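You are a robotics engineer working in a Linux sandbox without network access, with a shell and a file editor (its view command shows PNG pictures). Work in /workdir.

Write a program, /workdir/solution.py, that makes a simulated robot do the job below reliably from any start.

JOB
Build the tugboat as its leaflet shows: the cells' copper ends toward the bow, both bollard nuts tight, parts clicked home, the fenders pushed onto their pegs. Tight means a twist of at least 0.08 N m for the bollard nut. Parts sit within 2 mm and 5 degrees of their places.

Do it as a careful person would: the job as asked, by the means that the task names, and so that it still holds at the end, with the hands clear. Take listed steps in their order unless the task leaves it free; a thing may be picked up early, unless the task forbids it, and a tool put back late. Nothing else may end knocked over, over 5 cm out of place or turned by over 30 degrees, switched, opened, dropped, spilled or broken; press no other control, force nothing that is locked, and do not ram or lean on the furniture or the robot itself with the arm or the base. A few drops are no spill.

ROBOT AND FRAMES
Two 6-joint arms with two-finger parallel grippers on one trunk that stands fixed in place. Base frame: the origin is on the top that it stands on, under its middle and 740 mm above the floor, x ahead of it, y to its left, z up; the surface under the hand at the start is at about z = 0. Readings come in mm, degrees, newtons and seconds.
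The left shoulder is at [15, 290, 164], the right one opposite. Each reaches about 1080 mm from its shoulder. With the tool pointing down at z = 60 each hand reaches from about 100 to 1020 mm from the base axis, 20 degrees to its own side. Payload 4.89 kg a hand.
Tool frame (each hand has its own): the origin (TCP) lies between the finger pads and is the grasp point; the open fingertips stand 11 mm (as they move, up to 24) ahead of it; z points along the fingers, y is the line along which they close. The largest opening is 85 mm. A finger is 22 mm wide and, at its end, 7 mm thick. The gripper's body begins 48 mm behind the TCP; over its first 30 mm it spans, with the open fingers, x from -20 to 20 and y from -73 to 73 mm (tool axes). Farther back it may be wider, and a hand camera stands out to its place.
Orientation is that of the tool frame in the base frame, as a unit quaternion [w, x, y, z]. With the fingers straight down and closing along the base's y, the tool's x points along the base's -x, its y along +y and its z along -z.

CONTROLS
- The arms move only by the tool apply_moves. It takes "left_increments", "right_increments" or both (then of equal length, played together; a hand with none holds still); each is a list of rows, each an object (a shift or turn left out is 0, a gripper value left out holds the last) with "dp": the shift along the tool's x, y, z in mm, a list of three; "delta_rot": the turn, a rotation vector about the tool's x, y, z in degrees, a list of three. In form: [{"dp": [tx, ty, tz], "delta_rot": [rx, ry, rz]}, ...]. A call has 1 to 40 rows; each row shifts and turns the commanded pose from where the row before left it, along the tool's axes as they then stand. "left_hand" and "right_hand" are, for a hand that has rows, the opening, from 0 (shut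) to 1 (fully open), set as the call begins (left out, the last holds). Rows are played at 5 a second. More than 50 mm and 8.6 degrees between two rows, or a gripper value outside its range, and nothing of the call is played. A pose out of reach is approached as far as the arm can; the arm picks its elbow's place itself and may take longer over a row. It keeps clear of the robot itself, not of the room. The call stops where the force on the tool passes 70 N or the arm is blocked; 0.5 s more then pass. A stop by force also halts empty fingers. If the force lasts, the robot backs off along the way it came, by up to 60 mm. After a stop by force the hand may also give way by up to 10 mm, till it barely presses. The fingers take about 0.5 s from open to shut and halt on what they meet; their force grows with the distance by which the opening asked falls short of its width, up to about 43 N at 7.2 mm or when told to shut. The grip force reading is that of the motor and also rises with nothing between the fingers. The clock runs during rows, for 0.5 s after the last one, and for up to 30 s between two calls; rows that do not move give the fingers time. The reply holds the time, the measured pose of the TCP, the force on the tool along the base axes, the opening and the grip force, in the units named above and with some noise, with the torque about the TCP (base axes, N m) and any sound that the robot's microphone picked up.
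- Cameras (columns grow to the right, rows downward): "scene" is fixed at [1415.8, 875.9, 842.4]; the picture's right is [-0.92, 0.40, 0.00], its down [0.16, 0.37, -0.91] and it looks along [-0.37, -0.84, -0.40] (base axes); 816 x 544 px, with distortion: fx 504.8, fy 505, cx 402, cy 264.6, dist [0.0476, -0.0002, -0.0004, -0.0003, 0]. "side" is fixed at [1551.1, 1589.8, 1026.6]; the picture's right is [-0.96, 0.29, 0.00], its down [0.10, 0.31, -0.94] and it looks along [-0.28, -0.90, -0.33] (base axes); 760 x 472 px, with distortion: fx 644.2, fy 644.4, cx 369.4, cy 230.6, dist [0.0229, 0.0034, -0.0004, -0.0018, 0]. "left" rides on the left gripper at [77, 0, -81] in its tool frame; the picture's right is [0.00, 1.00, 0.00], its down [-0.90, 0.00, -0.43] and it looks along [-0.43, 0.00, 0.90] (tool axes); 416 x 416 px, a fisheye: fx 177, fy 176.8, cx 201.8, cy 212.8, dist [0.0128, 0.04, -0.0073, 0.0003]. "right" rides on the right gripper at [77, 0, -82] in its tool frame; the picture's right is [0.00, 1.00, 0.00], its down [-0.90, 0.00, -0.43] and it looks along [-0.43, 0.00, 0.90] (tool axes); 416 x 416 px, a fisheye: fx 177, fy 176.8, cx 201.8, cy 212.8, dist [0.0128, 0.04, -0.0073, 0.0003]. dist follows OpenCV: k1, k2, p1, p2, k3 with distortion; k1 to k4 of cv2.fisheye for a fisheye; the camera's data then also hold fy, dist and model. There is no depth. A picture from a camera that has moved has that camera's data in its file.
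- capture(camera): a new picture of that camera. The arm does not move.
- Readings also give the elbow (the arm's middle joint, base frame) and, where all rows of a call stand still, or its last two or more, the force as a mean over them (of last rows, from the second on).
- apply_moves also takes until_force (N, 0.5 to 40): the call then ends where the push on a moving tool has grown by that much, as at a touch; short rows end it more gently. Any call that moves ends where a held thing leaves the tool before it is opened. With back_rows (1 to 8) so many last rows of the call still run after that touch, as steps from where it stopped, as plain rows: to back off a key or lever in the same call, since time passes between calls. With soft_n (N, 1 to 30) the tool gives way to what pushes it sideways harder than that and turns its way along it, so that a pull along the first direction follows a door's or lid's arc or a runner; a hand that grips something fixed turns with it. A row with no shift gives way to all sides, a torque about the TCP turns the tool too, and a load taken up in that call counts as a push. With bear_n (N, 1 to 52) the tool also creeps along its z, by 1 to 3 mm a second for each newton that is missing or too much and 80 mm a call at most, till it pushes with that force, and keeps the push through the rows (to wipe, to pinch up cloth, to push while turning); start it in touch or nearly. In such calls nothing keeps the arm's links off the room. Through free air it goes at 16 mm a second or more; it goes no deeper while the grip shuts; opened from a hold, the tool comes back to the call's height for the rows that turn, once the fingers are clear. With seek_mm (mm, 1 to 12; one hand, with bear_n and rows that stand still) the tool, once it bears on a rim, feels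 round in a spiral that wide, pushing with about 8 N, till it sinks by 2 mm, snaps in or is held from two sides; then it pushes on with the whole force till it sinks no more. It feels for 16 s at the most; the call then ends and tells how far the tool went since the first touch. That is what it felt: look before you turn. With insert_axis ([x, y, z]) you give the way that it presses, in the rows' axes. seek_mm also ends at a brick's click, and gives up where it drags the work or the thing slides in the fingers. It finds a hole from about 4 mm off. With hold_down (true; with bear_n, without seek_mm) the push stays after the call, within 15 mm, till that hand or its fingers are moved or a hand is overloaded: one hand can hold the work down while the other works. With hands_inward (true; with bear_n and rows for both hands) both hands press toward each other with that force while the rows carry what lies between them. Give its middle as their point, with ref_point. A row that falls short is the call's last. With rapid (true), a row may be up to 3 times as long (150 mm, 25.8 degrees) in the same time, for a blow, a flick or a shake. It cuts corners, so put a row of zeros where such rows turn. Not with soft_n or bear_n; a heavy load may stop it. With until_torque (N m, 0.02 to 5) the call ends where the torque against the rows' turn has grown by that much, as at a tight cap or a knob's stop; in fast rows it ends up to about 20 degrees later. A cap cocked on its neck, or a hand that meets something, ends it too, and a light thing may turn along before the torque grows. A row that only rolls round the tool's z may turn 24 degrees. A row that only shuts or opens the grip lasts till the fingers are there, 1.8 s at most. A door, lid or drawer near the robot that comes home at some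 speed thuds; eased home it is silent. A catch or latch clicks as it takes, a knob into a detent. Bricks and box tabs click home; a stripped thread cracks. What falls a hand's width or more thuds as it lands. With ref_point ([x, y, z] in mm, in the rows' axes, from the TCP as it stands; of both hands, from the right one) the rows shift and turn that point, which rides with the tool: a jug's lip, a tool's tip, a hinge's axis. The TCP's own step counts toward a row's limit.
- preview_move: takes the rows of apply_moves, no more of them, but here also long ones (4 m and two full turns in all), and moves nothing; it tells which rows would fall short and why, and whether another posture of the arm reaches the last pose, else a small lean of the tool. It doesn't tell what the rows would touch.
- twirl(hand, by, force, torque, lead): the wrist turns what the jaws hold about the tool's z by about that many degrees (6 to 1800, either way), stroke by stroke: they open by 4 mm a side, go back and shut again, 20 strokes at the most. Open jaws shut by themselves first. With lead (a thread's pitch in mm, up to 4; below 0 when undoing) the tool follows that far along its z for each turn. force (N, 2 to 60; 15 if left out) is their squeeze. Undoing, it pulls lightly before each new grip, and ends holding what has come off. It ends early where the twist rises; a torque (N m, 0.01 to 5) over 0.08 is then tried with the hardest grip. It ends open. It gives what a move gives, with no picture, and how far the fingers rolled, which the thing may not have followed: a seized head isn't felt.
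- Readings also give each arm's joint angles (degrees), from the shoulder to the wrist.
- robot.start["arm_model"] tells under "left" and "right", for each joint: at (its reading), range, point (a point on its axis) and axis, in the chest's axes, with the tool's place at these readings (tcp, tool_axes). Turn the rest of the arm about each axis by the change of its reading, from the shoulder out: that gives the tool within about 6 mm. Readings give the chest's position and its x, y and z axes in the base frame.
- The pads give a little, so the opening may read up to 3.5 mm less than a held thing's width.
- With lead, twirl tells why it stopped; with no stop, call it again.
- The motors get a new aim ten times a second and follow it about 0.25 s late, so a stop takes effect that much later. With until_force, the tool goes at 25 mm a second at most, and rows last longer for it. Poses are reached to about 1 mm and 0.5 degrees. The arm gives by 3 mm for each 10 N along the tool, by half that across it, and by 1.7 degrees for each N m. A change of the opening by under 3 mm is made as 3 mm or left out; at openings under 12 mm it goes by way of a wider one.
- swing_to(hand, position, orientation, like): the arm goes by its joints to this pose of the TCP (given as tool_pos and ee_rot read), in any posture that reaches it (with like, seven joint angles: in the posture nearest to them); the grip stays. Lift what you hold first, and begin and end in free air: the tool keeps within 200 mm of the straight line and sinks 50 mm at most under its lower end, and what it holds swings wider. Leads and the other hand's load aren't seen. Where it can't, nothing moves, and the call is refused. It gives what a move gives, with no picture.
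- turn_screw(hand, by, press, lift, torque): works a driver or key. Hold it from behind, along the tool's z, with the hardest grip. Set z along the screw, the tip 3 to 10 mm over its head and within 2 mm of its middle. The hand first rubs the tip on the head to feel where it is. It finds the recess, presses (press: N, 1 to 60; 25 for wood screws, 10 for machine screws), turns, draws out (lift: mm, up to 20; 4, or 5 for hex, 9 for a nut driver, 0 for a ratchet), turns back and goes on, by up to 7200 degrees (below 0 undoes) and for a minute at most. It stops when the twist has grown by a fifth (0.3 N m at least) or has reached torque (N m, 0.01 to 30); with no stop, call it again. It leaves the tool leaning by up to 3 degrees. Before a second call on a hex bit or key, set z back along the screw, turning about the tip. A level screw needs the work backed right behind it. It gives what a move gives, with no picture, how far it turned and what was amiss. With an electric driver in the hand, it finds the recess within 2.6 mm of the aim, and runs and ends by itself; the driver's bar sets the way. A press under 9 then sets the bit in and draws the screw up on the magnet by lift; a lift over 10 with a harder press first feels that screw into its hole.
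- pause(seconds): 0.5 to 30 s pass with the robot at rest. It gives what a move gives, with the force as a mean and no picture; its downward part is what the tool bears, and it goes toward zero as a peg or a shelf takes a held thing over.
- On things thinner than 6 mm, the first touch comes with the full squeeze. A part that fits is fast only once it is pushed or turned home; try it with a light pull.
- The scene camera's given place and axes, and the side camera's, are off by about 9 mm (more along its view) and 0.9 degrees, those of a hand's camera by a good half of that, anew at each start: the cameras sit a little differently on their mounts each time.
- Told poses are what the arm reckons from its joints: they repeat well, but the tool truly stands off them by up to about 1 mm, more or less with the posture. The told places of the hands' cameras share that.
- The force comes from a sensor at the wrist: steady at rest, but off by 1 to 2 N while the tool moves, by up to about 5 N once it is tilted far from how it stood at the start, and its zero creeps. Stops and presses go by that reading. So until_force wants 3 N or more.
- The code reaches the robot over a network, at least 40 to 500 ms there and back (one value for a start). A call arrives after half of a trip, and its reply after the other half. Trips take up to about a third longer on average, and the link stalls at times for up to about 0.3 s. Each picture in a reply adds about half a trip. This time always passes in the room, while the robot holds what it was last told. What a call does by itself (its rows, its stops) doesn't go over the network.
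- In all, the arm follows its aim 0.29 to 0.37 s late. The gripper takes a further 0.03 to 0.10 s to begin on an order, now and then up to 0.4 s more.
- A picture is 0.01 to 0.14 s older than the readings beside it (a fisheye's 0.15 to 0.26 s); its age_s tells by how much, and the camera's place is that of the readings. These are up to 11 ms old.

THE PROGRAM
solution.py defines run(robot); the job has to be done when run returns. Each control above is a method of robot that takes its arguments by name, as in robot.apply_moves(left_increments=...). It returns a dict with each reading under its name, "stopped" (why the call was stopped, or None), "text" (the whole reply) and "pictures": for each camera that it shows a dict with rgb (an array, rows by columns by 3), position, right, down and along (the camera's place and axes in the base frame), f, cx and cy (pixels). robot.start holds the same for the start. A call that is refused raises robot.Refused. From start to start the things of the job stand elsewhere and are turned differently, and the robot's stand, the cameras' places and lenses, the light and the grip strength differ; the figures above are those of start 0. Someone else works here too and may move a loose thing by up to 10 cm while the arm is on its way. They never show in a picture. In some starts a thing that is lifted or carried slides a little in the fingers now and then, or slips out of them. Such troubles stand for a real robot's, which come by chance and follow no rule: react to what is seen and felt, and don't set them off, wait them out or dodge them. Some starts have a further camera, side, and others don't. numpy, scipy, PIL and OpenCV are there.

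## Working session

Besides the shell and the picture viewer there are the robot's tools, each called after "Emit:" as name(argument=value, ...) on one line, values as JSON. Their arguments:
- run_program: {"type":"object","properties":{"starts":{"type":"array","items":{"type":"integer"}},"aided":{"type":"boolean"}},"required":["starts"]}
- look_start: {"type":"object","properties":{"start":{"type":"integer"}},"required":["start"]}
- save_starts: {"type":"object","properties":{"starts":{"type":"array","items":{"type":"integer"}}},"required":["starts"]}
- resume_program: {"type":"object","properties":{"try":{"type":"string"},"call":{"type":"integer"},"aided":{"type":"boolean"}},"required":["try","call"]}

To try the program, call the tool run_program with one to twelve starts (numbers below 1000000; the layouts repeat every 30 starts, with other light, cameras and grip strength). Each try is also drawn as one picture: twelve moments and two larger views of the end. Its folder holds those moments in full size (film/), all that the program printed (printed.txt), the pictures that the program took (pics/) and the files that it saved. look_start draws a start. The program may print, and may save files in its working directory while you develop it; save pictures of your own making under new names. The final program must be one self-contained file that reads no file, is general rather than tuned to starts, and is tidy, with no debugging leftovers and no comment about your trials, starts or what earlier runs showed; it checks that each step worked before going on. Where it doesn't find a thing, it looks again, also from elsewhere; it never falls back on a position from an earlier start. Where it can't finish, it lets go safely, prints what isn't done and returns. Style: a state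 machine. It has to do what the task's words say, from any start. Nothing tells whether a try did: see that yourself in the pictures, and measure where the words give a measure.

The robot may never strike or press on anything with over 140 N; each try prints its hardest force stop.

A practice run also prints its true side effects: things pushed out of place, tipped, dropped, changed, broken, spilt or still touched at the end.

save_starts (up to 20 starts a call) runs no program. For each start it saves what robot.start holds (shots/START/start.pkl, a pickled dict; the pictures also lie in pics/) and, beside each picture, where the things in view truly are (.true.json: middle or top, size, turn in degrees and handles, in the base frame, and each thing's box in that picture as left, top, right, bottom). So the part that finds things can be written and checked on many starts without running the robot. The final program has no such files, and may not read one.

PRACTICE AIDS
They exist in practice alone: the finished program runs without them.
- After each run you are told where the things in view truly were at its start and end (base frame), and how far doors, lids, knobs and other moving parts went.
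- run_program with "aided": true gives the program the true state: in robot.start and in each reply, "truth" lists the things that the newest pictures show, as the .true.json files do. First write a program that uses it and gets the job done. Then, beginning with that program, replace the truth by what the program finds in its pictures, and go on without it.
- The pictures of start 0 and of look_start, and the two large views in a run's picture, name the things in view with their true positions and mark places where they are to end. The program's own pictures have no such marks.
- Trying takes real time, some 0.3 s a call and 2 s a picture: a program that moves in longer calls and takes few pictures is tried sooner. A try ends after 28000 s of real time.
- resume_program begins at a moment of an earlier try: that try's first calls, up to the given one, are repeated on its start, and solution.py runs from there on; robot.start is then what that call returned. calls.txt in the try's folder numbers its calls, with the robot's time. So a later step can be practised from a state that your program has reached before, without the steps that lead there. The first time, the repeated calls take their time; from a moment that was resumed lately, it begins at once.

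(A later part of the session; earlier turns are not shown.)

View /workdir/tmp/a.png

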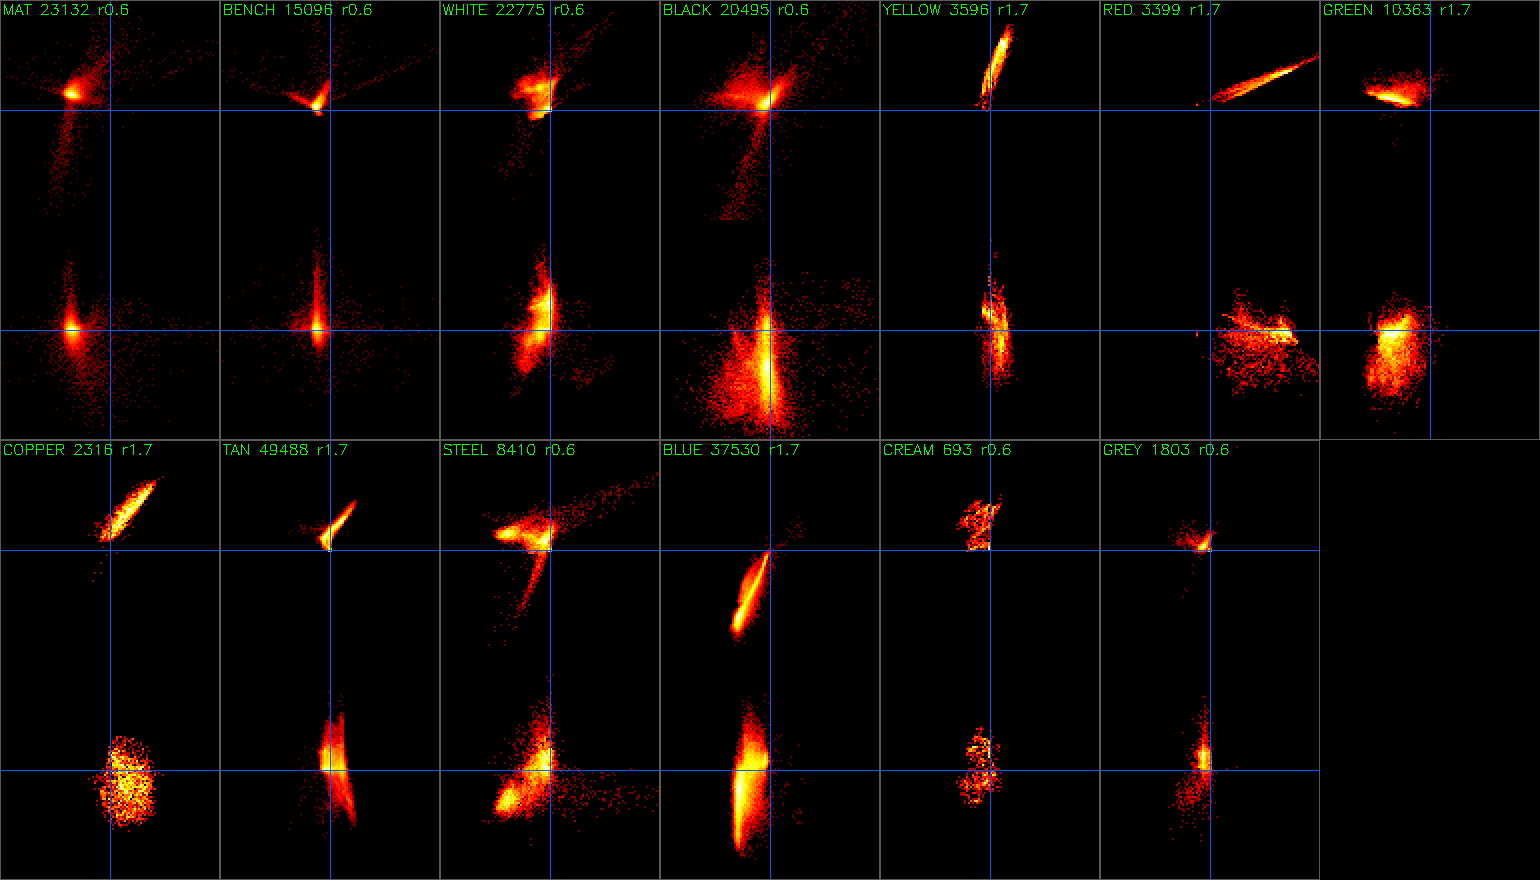

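```bash
cd /workdir && ls -la . src tmp dev && wc -l src/*
```

```text
.:
total 48
drwxr-xr-x  9 agent agent 4096 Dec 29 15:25 .
drwxr-xr-x 22 root  root  4096 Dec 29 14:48 ..
drwxr-xr-x  2 agent agent 4096 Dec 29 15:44 dev
drwxr-xr-x  2 agent agent 4096 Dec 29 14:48 pics
drwxr-xr-x 13 agent agent 4096 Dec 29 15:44 runs
drwxr-xr-x 32 agent agent 4096 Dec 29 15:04 shots
-rw-r--r--  1 agent agent 4753 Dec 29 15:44 solution.py
drwxr-xr-x  2 agent agent 4096 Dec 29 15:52 src
drwxr-xr-x  3 agent agent 4096 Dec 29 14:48 start0
drwxr-xr-x  2 agent agent 4096 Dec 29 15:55 tmp

dev:
total 32
drwxr-xr-x 2 agent agent 4096 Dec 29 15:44 .
drwxr-xr-x 9 agent agent 4096 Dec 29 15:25 ..
-rw-r--r-- 1 agent agent 1002 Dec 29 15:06 e1.py
-rw-r--r-- 1 agent agent 1371 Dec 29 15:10 e2.py
-rw-r--r-- 1 agent agent 1467 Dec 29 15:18 e3.py
-rw-r--r-- 1 agent agent 3438 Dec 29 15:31 e4.py
-rw-r--r-- 1 agent agent 1727 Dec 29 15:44 e5.py
-rw-r--r-- 1 agent agent 3026 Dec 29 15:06 xlib.py

src:
total 48
drwxr-xr-x 2 agent agent  4096 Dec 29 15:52 .
drwxr-xr-x 9 agent agent  4096 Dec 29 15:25 ..
-rw-r--r-- 1 agent agent   519 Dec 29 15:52 00_head.py
-rw-r--r-- 1 agent agent  7903 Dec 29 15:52 10_geom.py
-rw-r--r-- 1 agent agent  8695 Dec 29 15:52 20_kit.py
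-rw-r--r-- 1 agent agent 13320 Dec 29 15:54 30_view.py

tmp:
total 13184
drwxr-xr-x 2 agent agent    4096 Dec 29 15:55 .
drwxr-xr-x 9 agent agent    4096 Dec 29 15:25 ..
-rw-r--r-- 1 agent agent   70033 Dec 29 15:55 a.png
-rw-r--r-- 1 agent agent     803 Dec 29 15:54 a.py
-rw-r--r-- 1 agent agent 1026263 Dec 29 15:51 b.png
-rw-r--r-- 1 agent agent    1371 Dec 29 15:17 cal13.py
-rw-r--r-- 1 agent agent    3318 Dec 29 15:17 camlib.py
-rw-r--r-- 1 agent agent    3163 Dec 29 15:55 col1.py
-rw-r--r-- 1 agent agent     968 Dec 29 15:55 col2.py
-rw-r--r-- 1 agent agent 2389849 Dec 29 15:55 colours.pkl
-rw-r--r-- 1 agent agent    1181 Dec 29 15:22 d13.py
-rw-r--r-- 1 agent agent    4339 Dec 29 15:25 dim.py
-rw-r--r-- 1 agent agent    2571 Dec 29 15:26 fithull.py
-rw-r--r-- 1 agent agent    3902 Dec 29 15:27 fitparts.py
-rw-r--r-- 1 agent agent    1846 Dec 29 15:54 lib.py
-rw-r--r-- 1 agent agent     176 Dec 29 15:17 m13.npy
-rw-r--r-- 1 agent agent    4062 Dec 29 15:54 mounts.pkl
-rw-r--r-- 1 agent agent     715 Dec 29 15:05 ov.py
-rw-r--r-- 1 agent agent 2213351 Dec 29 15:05 ov0.png
-rw-r--r-- 1 agent agent 2234294 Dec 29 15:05 ov10.png
-rw-r--r-- 1 agent agent     705 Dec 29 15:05 ov2.py
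-rw-r--r-- 1 agent agent 2182028 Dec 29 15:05 ov20.png
-rw-r--r-- 1 agent agent    1048 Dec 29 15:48 refit.py
-rw-r--r-- 1 agent agent 1030750 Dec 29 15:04 s0_left.png
-rw-r--r-- 1 agent agent 1195190 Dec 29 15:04 s0_right.png
-rw-r--r-- 1 agent agent 1065039 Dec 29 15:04 s0_scene.png
   16 src/00_head.py
  189 src/10_geom.py
  165 src/20_kit.py
  267 src/30_view.py
  637 total
```

```bash
cd /workdir && cat src/00_head.py src/10_geom.py src/20_kit.py
```

```text
"""Build the kit tugboat as its leaflet shows.

The parts are found by fitting their shapes to pictures from the hand cameras. A state machine then
takes each part through look, pick, turn over where needed, seat and check, in the leaflet's order.
Lengths are in mm, angles in degrees, forces in N; poses are 4 x 4 matrices.
"""

import functools
import itertools
from dataclasses import dataclass, field

import cv2
import numpy as np
from scipy.spatial import ConvexHull
from scipy.spatial.transform import Rotation

# ---------------------------------------------------------------------------------------------
# Poses and solids
# ---------------------------------------------------------------------------------------------

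EX, EY, EZ = np.eye(3)
(MAT, BENCH, WHITE, BLACK, YELLOW, RED, GREEN, COPPER, TAN, STEEL, BLUE, CREAM, GREY, ANY,
 NOTHING) = range(15)


def unit(v):
    return v / np.maximum(np.linalg.norm(v, axis=-1, keepdims=True), 1e-12)


def shift(x=0.0, y=0.0, z=0.0):
    pose = np.eye(4)
    pose[:3, 3] = x, y, z
    return pose


def turn(axis, degrees):
    pose = np.eye(4)
    pose[:3, :3] = Rotation.from_rotvec(np.asarray(axis, float) * degrees, degrees=True).as_matrix()
    return pose


def inverse(pose):
    out = np.eye(4)
    out[:3, :3] = pose[:3, :3].T
    out[:3, 3] = -pose[:3, :3].T @ pose[:3, 3]
    return out


def carry(pose, points):
    return np.asarray(points, float) @ pose[:3, :3].T + pose[:3, 3]


def spin(pose):
    """The rotation vector of a pose, in degrees."""
    return Rotation.from_matrix(pose[:3, :3]).as_rotvec(degrees=True)


def angle(a, b):
    """The angle between two directions."""
    return float(np.degrees(np.arccos(np.clip(unit(a) @ unit(b), -1, 1))))


def nudge(pose, step, about):
    """Shift a pose by step[:3] and turn it by step[3:] about a point, all in the outer frame."""
    return shift(*(about + step[:3])) @ turn(step[3:], 1) @ shift(*-about) @ pose


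def heading(v):
    return float(np.degrees(np.arctan2(v[1], v[0])))


def wrap(degrees, period=360.0):
    return (degrees + period / 2) % period - period / 2


class Solid:
    """A convex piece of one paint. Its lines are the edges that a picture may show."""

    def __init__(self, paint, corners, lines=(), rod=None):
        self.paint, self.lines, self.rod = paint, lines, rod
        self.corners = np.array(corners, float)
        self.hull = ConvexHull(self.corners)
        _, first = np.unique(np.round(self.hull.equations, 3) + 0.0, axis=0, return_index=True)
        self.planes = self.hull.equations[first]

    def moved(self, pose):
        rod = self.rod and (*carry(pose, self.rod[:2]), self.rod[2])
        return Solid(self.paint, carry(pose, self.corners), [carry(pose, l) for l in self.lines], rod)

    def skin(self, spacing):
        """Rows of a point of the surface, its outward normal, the area it stands for, its paint."""
        rows = []
        for plane in self.planes:
            face = self.corners[np.abs(self.corners @ plane[:3] + plane[3]) < 0.05]
            reach = np.linalg.norm(face[1:] - face[0], axis=1)
            u = unit(face[1 + reach.argmin()] - face[0])
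            axes = np.array([u, np.cross(plane[:3], u)])
            flat = (face - face[0]) @ axes.T
            sizes = np.ptp(flat, axis=0)
            counts = np.maximum(1, np.round(sizes / spacing))
            ticks = [lo + (np.arange(n) + 0.5) * size / n for lo, size, n in zip(flat.min(0), sizes, counts)]
            grid = face[0] + np.array(list(itertools.product(*ticks))) @ axes
            grid = grid[(grid @ self.planes[:, :3].T + self.planes[:, 3]).max(1) < 0.05]
            rest = [*plane[:3], np.prod(sizes / counts), self.paint]
            rows.append(np.hstack([grid, np.tile(rest, (len(grid), 1))]))
        return np.concatenate(rows)


def prism(paint, outline, lo, hi, axis=2, smooth=False, rod=None):
    """An outline swept along an axis. A smooth one shows no edges along its sides."""
    ends = [np.insert(np.array(outline, float), axis, level, axis=1) for level in (lo, hi)]
    lines = [np.vstack([end, end[:1]]) for end in ends]
    if not smooth:
        lines += [np.array(pair) for pair in zip(*ends)]
    return Solid(paint, np.vstack(ends), lines, rod)


def circle(middle, radius, sides, phase=0.0):
    steps = np.radians(phase + np.arange(sides) * 360 / sides)
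    return np.array(middle, float) + radius * np.column_stack([np.cos(steps), np.sin(steps)])


def box(paint, x, y, z):
    return prism(paint, [(x[0], y[0]), (x[1], y[0]), (x[1], y[1]), (x[0], y[1])], *z)


def rod(paint, radius, span, middle=(0, 0), axis=2):
    ends = [np.insert(np.array(middle, float), axis, level) for level in span]
    outline = circle(middle, radius * 1.012, 16)
    return prism(paint, outline, *span, axis, smooth=True, rod=(*ends, radius))


def both(half):
    return -half, half


def along(line, spacing):
    """Evenly spread points of a polyline and its direction at each."""
    steps = np.diff(line, axis=0)
    marks = np.r_[0, np.cumsum(np.linalg.norm(steps, axis=1))]
    count = max(1, round(marks[-1] / spacing + 0.013))
    at = (np.arange(count) + 0.507) * marks[-1] / count
    leg = np.searchsorted(marks, at) - 1
    share = (at - marks[leg]) / (marks[leg + 1] - marks[leg])
    return line[leg] + steps[leg] * share[:, None], unit(steps[leg])


class Shape:
    """A rigid thing made of solids."""

    def __init__(self, solids, spacing=2.5):
        self.solids, self.spacing = solids, spacing
        self.planes = np.concatenate([s.planes for s in solids])
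        self.starts = np.cumsum([0] + [len(s.planes) for s in solids[:-1]])
        self.paints = np.array([s.paint for s in solids])
        self.corners = np.concatenate([s.corners for s in solids])
        self.middle = (self.corners.min(0) + self.corners.max(0)) / 2
        self.radius = np.linalg.norm(self.corners - self.middle, axis=1).max()
        edges = [along(line, spacing) for s in solids for line in s.lines]
        self.edge_points = np.concatenate([e[0] for e in edges] or [np.zeros((0, 3))])
        self.edge_ways = np.concatenate([e[1] for e in edges] or [np.zeros((0, 3))])
        self.rods = [(*along(np.array(s.rod[:2]), spacing), s.rod[2]) for s in solids if s.rod]

    def distance(self, points):
        """A lower bound on each point's distance from the shape; negative inside."""
        heights = points @ self.planes[:, :3].T + self.planes[:, 3]
        return np.maximum.reduceat(heights, self.starts, axis=1).min(1)

    def cast(self, eye, rays):
        """How far each ray from the eye goes before it meets the shape, and the paint there."""
        heights = (self.planes[:, :3] @ eye + self.planes[:, 3]).astype(np.float32)
        slopes = rays.astype(np.float32) @ self.planes[:, :3].T.astype(np.float32)
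        slopes[slopes == 0] = 1e-9
        meets = -heights / slopes
        enter = np.maximum.reduceat(np.where(slopes < 0, meets, -np.inf), self.starts, axis=1)
        leave = np.minimum.reduceat(np.where(slopes > 0, meets, np.inf), self.starts, axis=1)
        enter[(enter > leave) | (leave < 0)] = np.inf
        first = enter.argmin(1)
        depth = enter[np.arange(len(rays)), first]
        return depth, np.where(np.isfinite(depth), self.paints[first], NOTHING)

    def edges(self, eye):
        """Points and directions of all edges, with the limbs of the rods as seen from the eye."""
        points, ways = [self.edge_points], [self.edge_ways]
        for spine, way, radius in self.rods:
            out = eye - spine[0]
            out = out - way[0] * (out @ way[0])
            lean = radius / max(np.linalg.norm(out), 1e-6)
            if lean < 0.9:
                side = np.cross(way[0], unit(out)) * np.sqrt(1 - lean ** 2)
                points += [spine + radius * (unit(out) * lean + sign * side) for sign in (1, -1)]
                ways += [way, way]
        return np.concatenate(points), np.concatenate(ways)

    def skin(self):
        """The rows of Solid.skin for the outer surface."""
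        rows = np.concatenate([s.skin(1.5 * self.spacing) for s in self.solids])
        return rows[self.distance(rows[:, :3] + 0.1 * rows[:, 3:6]) > 0]

    def cloud(self):
        """Points all over the outside, to check for room."""
        return np.concatenate([self.skin[:, :3], self.edge_points, self.corners])


# ---------------------------------------------------------------------------------------------
# The shapes of the hand and the kit. The boat's x points to the bow, its y to port.
# ---------------------------------------------------------------------------------------------

WIDEST = 85.0
MAT_TOP = 9.0
MAT_HALF = np.array([155.0, 320.0])
LEAFLET_HALF, LEAFLET_BACK, LEAFLET_TOP = 220.0, 178.0, 256.0
DECK_LINE = np.array([
    (-120, 3), (-118.5, 10), (-115.5, 19.7), (-110.5, 29), (-103.5, 36.4), (-94.5, 41.5),
    (-83.5, 45.4), (-69.5, 47.4), (-50, 48), (30, 47.6), (50.5, 44.6), (65.5, 40.5), (80.5, 33.8),
    (95.5, 24.3), (107.5, 13.9), (114, 6.5), (116.5, 1.5)])
FLOOR, RIM, DECK_TOP, CABIN_TOP = 6.0, 42.0, 47.0, 77.0
STUDS = (94.0, -102.0)
PEGS, PEG_LEVEL, PEG_END = (15.0, -45.0), 27.0, 62.0


def tip_lead(opening):
    """How far the fingertips stand ahead of the TCP at an opening."""
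    return np.sqrt(57.5 ** 2 - (opening / 2 - 5.7) ** 2) - 33


@functools.lru_cache(maxsize=None)
def gripper(opening, margin=0.0):
    """The hand in the tool's frame, at a whole number of mm of opening."""
    tip, pad, m = tip_lead(opening), opening / 2, margin
    finger = [(pad - m, tip + m), (pad + 7.5 + m, tip + m), (pad + 11.5 + m, tip - 10),
              (pad + 12 + m, tip - 38), (pad - m, tip - 38)]
    links = [(pad + 1 - m, tip - 38), (pad + 13 + m, tip - 36), (pad + 33 + m, tip - 45),
             (70, -94), (7, -94), (7, -76)]
    solids = [box(BLACK, both(21 + m), both(38 + m), (-104, -48 + m)),
              rod(BLACK, 39 + m, (-205, -96)),
              box(BLACK, (-55, -28), both(19), (-122, -80))]
    for side in (1, -1):
        solids += [prism(BLACK, np.array(finger) * (side, 1), *both(11 + m), axis=0),
                   prism(BLACK, np.array(links) * (side, 1), *both(20 + m), axis=0)]
    if not margin:
        camera = [(36, -128), (36, -116), (62, -92), (86, -81), (102, -107), (76, -120)]
        solids.append(prism(BLACK, camera, -16, 16, axis=1))
    return Shape(solids, 4.0)


def deck_outline(stern=0.0, bow=0.0, side=0.0):
    """The boat's outline, drawn in by so much at its stern, bow and sides."""
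    x, y = np.vstack([DECK_LINE, DECK_LINE[::-1] * (1, -1)]).T
    return np.column_stack([x * (1 - np.where(x < 0, stern, bow) / 120), y * (1 - side / 48)])


def wall(paint, loops, shown):
    """A closed wall through loops of (outline, level); the first so many loops show as edges."""
    loops = [np.insert(outline, 2, level, axis=1) for outline, level in loops]
    pieces = [[loop[[k - 1, k]] for loop in loops] for k in range(len(loops[0]))]
    return [Solid(paint, np.vstack(piece), piece[:shown]) for piece in pieces]


def hull_solids(decked):
    outer, inner, floor = deck_outline(), deck_outline(4, 6, 4), deck_outline(10.6, 10.6, 8.1)
    solids = [rod(STEEL, 2.5, (RIM, 58), (x, 0)) for x in STUDS]
    solids += [rod(BLUE, 5, span, (x, PEG_LEVEL), axis=1)
               for x in PEGS for span in ((44, PEG_END), (-PEG_END, -44))]
    if decked:
        corners = [np.insert(outer, 2, RIM, axis=1), np.insert(floor, 2, 0, axis=1)]
        return solids + [Solid(BLUE, np.vstack(corners))]
    solids += wall(BLUE, [(outer, RIM), (inner, RIM), (floor, FLOOR + 0.1),
                          ((outer + 2 * floor) / 3, FLOOR)], 3)
    solids += [Solid(BLUE, prism(BLUE, floor, 0, FLOOR).corners)]
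    solids += [rod(BLUE, 5, (FLOOR, RIM), (x, 0)) for x in STUDS]
    for x in (34, 66):
        rings = [circle((x, 0), radius, 12) for radius in (10.6, 13.1)]
        solids += wall(BLUE, [(ring, level) for level in (13, FLOOR) for ring in rings], 2)
    solids += [box(BLUE, x, y, (FLOOR, 13.6)) for x, y in (
        ((-84, -81), both(13.3)), ((-55, -52), both(13.3)),
        ((-84, -52), (10.3, 13.3)), ((-84, -52), (-13.3, -10.3)))]
    solids += [box(BLACK, x, both(26), (FLOOR, top))
               for x, top in (((-46.6, -43.9), 22.8), ((-43.9, 7.6), 12.2), ((7.6, 10.7), 22.8))]
    return solids + [box(ANY, (x - 2.4, x + 2.4), (y - 1.5, y + 1.5), (12.2, 18.8))
                     for x in (-37, 1) for y in (-24, -6, 6, 24)]


def mat_shape():
    """The mat, seen from the middle of its top, with the rests that are fixed on it."""
    solids = [box(MAT, *map(both, MAT_HALF), (-MAT_TOP, 0)),
              box(GREY, (-122, -48), (-276, -176), (0, 10)),
              box(GREY, (5, 75), (-268, -232), (0, 4)),
              rod(GREY, 14, (0, 4), (65, 268)), rod(GREY, 8, (4, 13.5), (65, 268)),
              rod(ANY, 3.5, (4, 13.6), (65, 268)),
              box(GREY, (84, 96), both(51), (0, 3))]
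    solids += [box(GREY, (x - 1.3, x + 1.3), (-268, -232), (4, 6.5)) for x in (9, 26, 54, 71)]
    solids += [box(GREY, (60, 120), (y - 4, y + 4), (0, 10)) for y in (-55, 55)]
    return Shape(solids, 5.0)


def octagon(a, b, cut):
    quarter = np.array([(a, b - cut), (a - cut, b)])
    half = np.vstack([quarter, quarter[::-1] * (-1, 1)])
    return np.vstack([half, -half])


@dataclass(eq=False)
class Kind:
    """A sort of part.

    Its z is up on the boat; a round one is the same all round that axis. `downs` are the directions
    of its frame that may point down where it lies, the likely ones first. `twins` are the turns that
    leave it looking the same.
    """
    name: str
    shape: Shape
    downs: list
    count: int = 1
    round: bool = False
    twins: tuple = ()


UPRIGHT, UPENDED = (0, 0, -1), (0, 0, 1)
OVER, ABOUT = turn(EX, 180), turn(EZ, 180)

HULL = Kind("hull", Shape(hull_solids(False), 3.0), [UPRIGHT])
WORKMAT = Kind("mat", mat_shape(), [UPRIGHT])
LEAFLET = Kind("leaflet", Shape([prism(ANY, [(0, 0), (-LEAFLET_BACK, LEAFLET_TOP), (-LEAFLET_BACK, 0)],
                                       *both(LEAFLET_HALF), axis=1)], 12.0), [UPRIGHT])
SLUG = Kind("slug", Shape([rod(STEEL, 10, both(11))]), [UPRIGHT, (1, 0, 0)], 2, True, (OVER,))
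CELL = Kind("cell", Shape([rod(GREEN, 7, (-25, 11)), rod(COPPER, 7, (11, 24)), rod(ANY, 2.5, (24, 25))]),
            [(1, 0, 0)], 2, True)
MOTOR = Kind("motor", Shape([
    rod(RED, 3.1, (-18, -10), axis=0), rod(ANY, 1, (-10, -6), axis=0),
    prism(STEEL, octagon(10, 8, 2), -6, 13.6, axis=0),
    prism(CREAM, octagon(9.5, 7.5, 1), 13.6, 18, axis=0)], 2.0),
    [UPRIGHT, (0, 1, 0), (1, 0, 0)], twins=(OVER,))
DECK = Kind("deck", Shape([
    prism(TAN, deck_outline(), 0, 5, smooth=True), box(TAN, (-26, 50), both(24), (5, 14)),
    box(TAN, (-64, -52), both(8), (5, 9))] + [rod(ANY, 3, (-0.1, 5.1), (x, 0)) for x in STUDS], 3.5),
    [UPRIGHT])
NUT = Kind("nut", Shape([rod(BLACK, 9.5, (-2, 8.5)), rod(BLACK, 7, (-8.5, -2)),
                         rod(ANY, 2.5, (-8.6, -2))], 2.0), [UPRIGHT, UPENDED, (1, 0, -0.1)], 2, True)
WINCH = Kind("winch", Shape([
    box(GREEN, both(10), both(15), (-12.5, -4)), rod(TAN, 6.4, both(12), (0, 4), axis=1),
    box(GREEN, both(8.7), (12, 15), (-4, 12.5)), box(GREEN, both(8.7), (-15, -12), (-4, 12.5)),
    box(ANY, both(6.5), both(8.5), (-12.6, -12))], 2.0),
    [UPRIGHT, (1, 0, 0.07), UPENDED, (0, 1, 0)], twins=(ABOUT,))
CABIN = Kind("cabin", Shape([
    box(WHITE, both(42), both(28), (-20, 10.3)), box(WHITE, (4, 34), both(17), (10.3, 15.5)),
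    rod(WHITE, 7.5, (10.3, 19.5), (-25, 0))]
    + [rod(BLACK, 5, both(28.2), (x, -1.5), axis=1) for x in (-24, 0, 24)], 3.0),
    [UPRIGHT, (0, 1, 0), (0, -1, 0)])
STACK = Kind("smokestack", Shape([rod(YELLOW, 13, (-22, 16)), rod(YELLOW, 7.6, (16, 22)),
                                  rod(ANY, 8, (-22.1, -20))]), [UPRIGHT, (1, 0, 0)], round=True)
WHEELHOUSE = Kind("wheelhouse", Shape([
    box(WHITE, both(19), both(21), (-17, 12.5)), box(WHITE, both(10), both(10), (12.5, 17)),
    box(BLACK, (-4, 14), both(21.2), (-1.5, 10.5))]
    + [box(BLACK, (18, 19.2), (y - 4.8, y + 4.8), (-1.5, 10.5)) for y in (-12, 0, 12)]),
    [UPRIGHT, (0, 1, 0), (0, -1, 0), (1, 0, 0), (-1, 0, 0)])
RING = Kind("stack ring", Shape([rod(BLACK, 13, both(5.7)), rod(ANY, 8.1, both(5.8))], 2.0),
            [UPRIGHT, (1, 0, 0)], round=True, twins=(OVER,))
ROOF = Kind("roof", Shape([box(RED, both(23), both(23), (0, 9.3)), rod(RED, 6.5, (9.3, 17.5)),
                           rod(ANY, 3.3, (9.3, 17.6))]),
            [UPRIGHT, (0.45, 0, 1)], twins=tuple(turn(EZ, 90 * k) for k in (1, 2, 3)))
MAST = Kind("mast", Shape([rod(WHITE, 3, (-33, -7)), rod(YELLOW, 7, both(7)), rod(WHITE, 2, (7, 22))], 2.0),
            [(1, 0, -0.15), (1, 0, 0)], round=True)
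FENDER = Kind("fender", Shape([rod(BLACK, 14, both(3.5)), rod(BLACK, 12, both(5.5)),
                               rod(ANY, 5.5, both(5.6))], 2.0),
              [(1, 0, 0), UPRIGHT], 4, True, (OVER,))
PARTS = (DECK, CABIN, WHEELHOUSE, ROOF, STACK, FENDER, CELL, WINCH, MAST, MOTOR, RING, NUT, SLUG)
```

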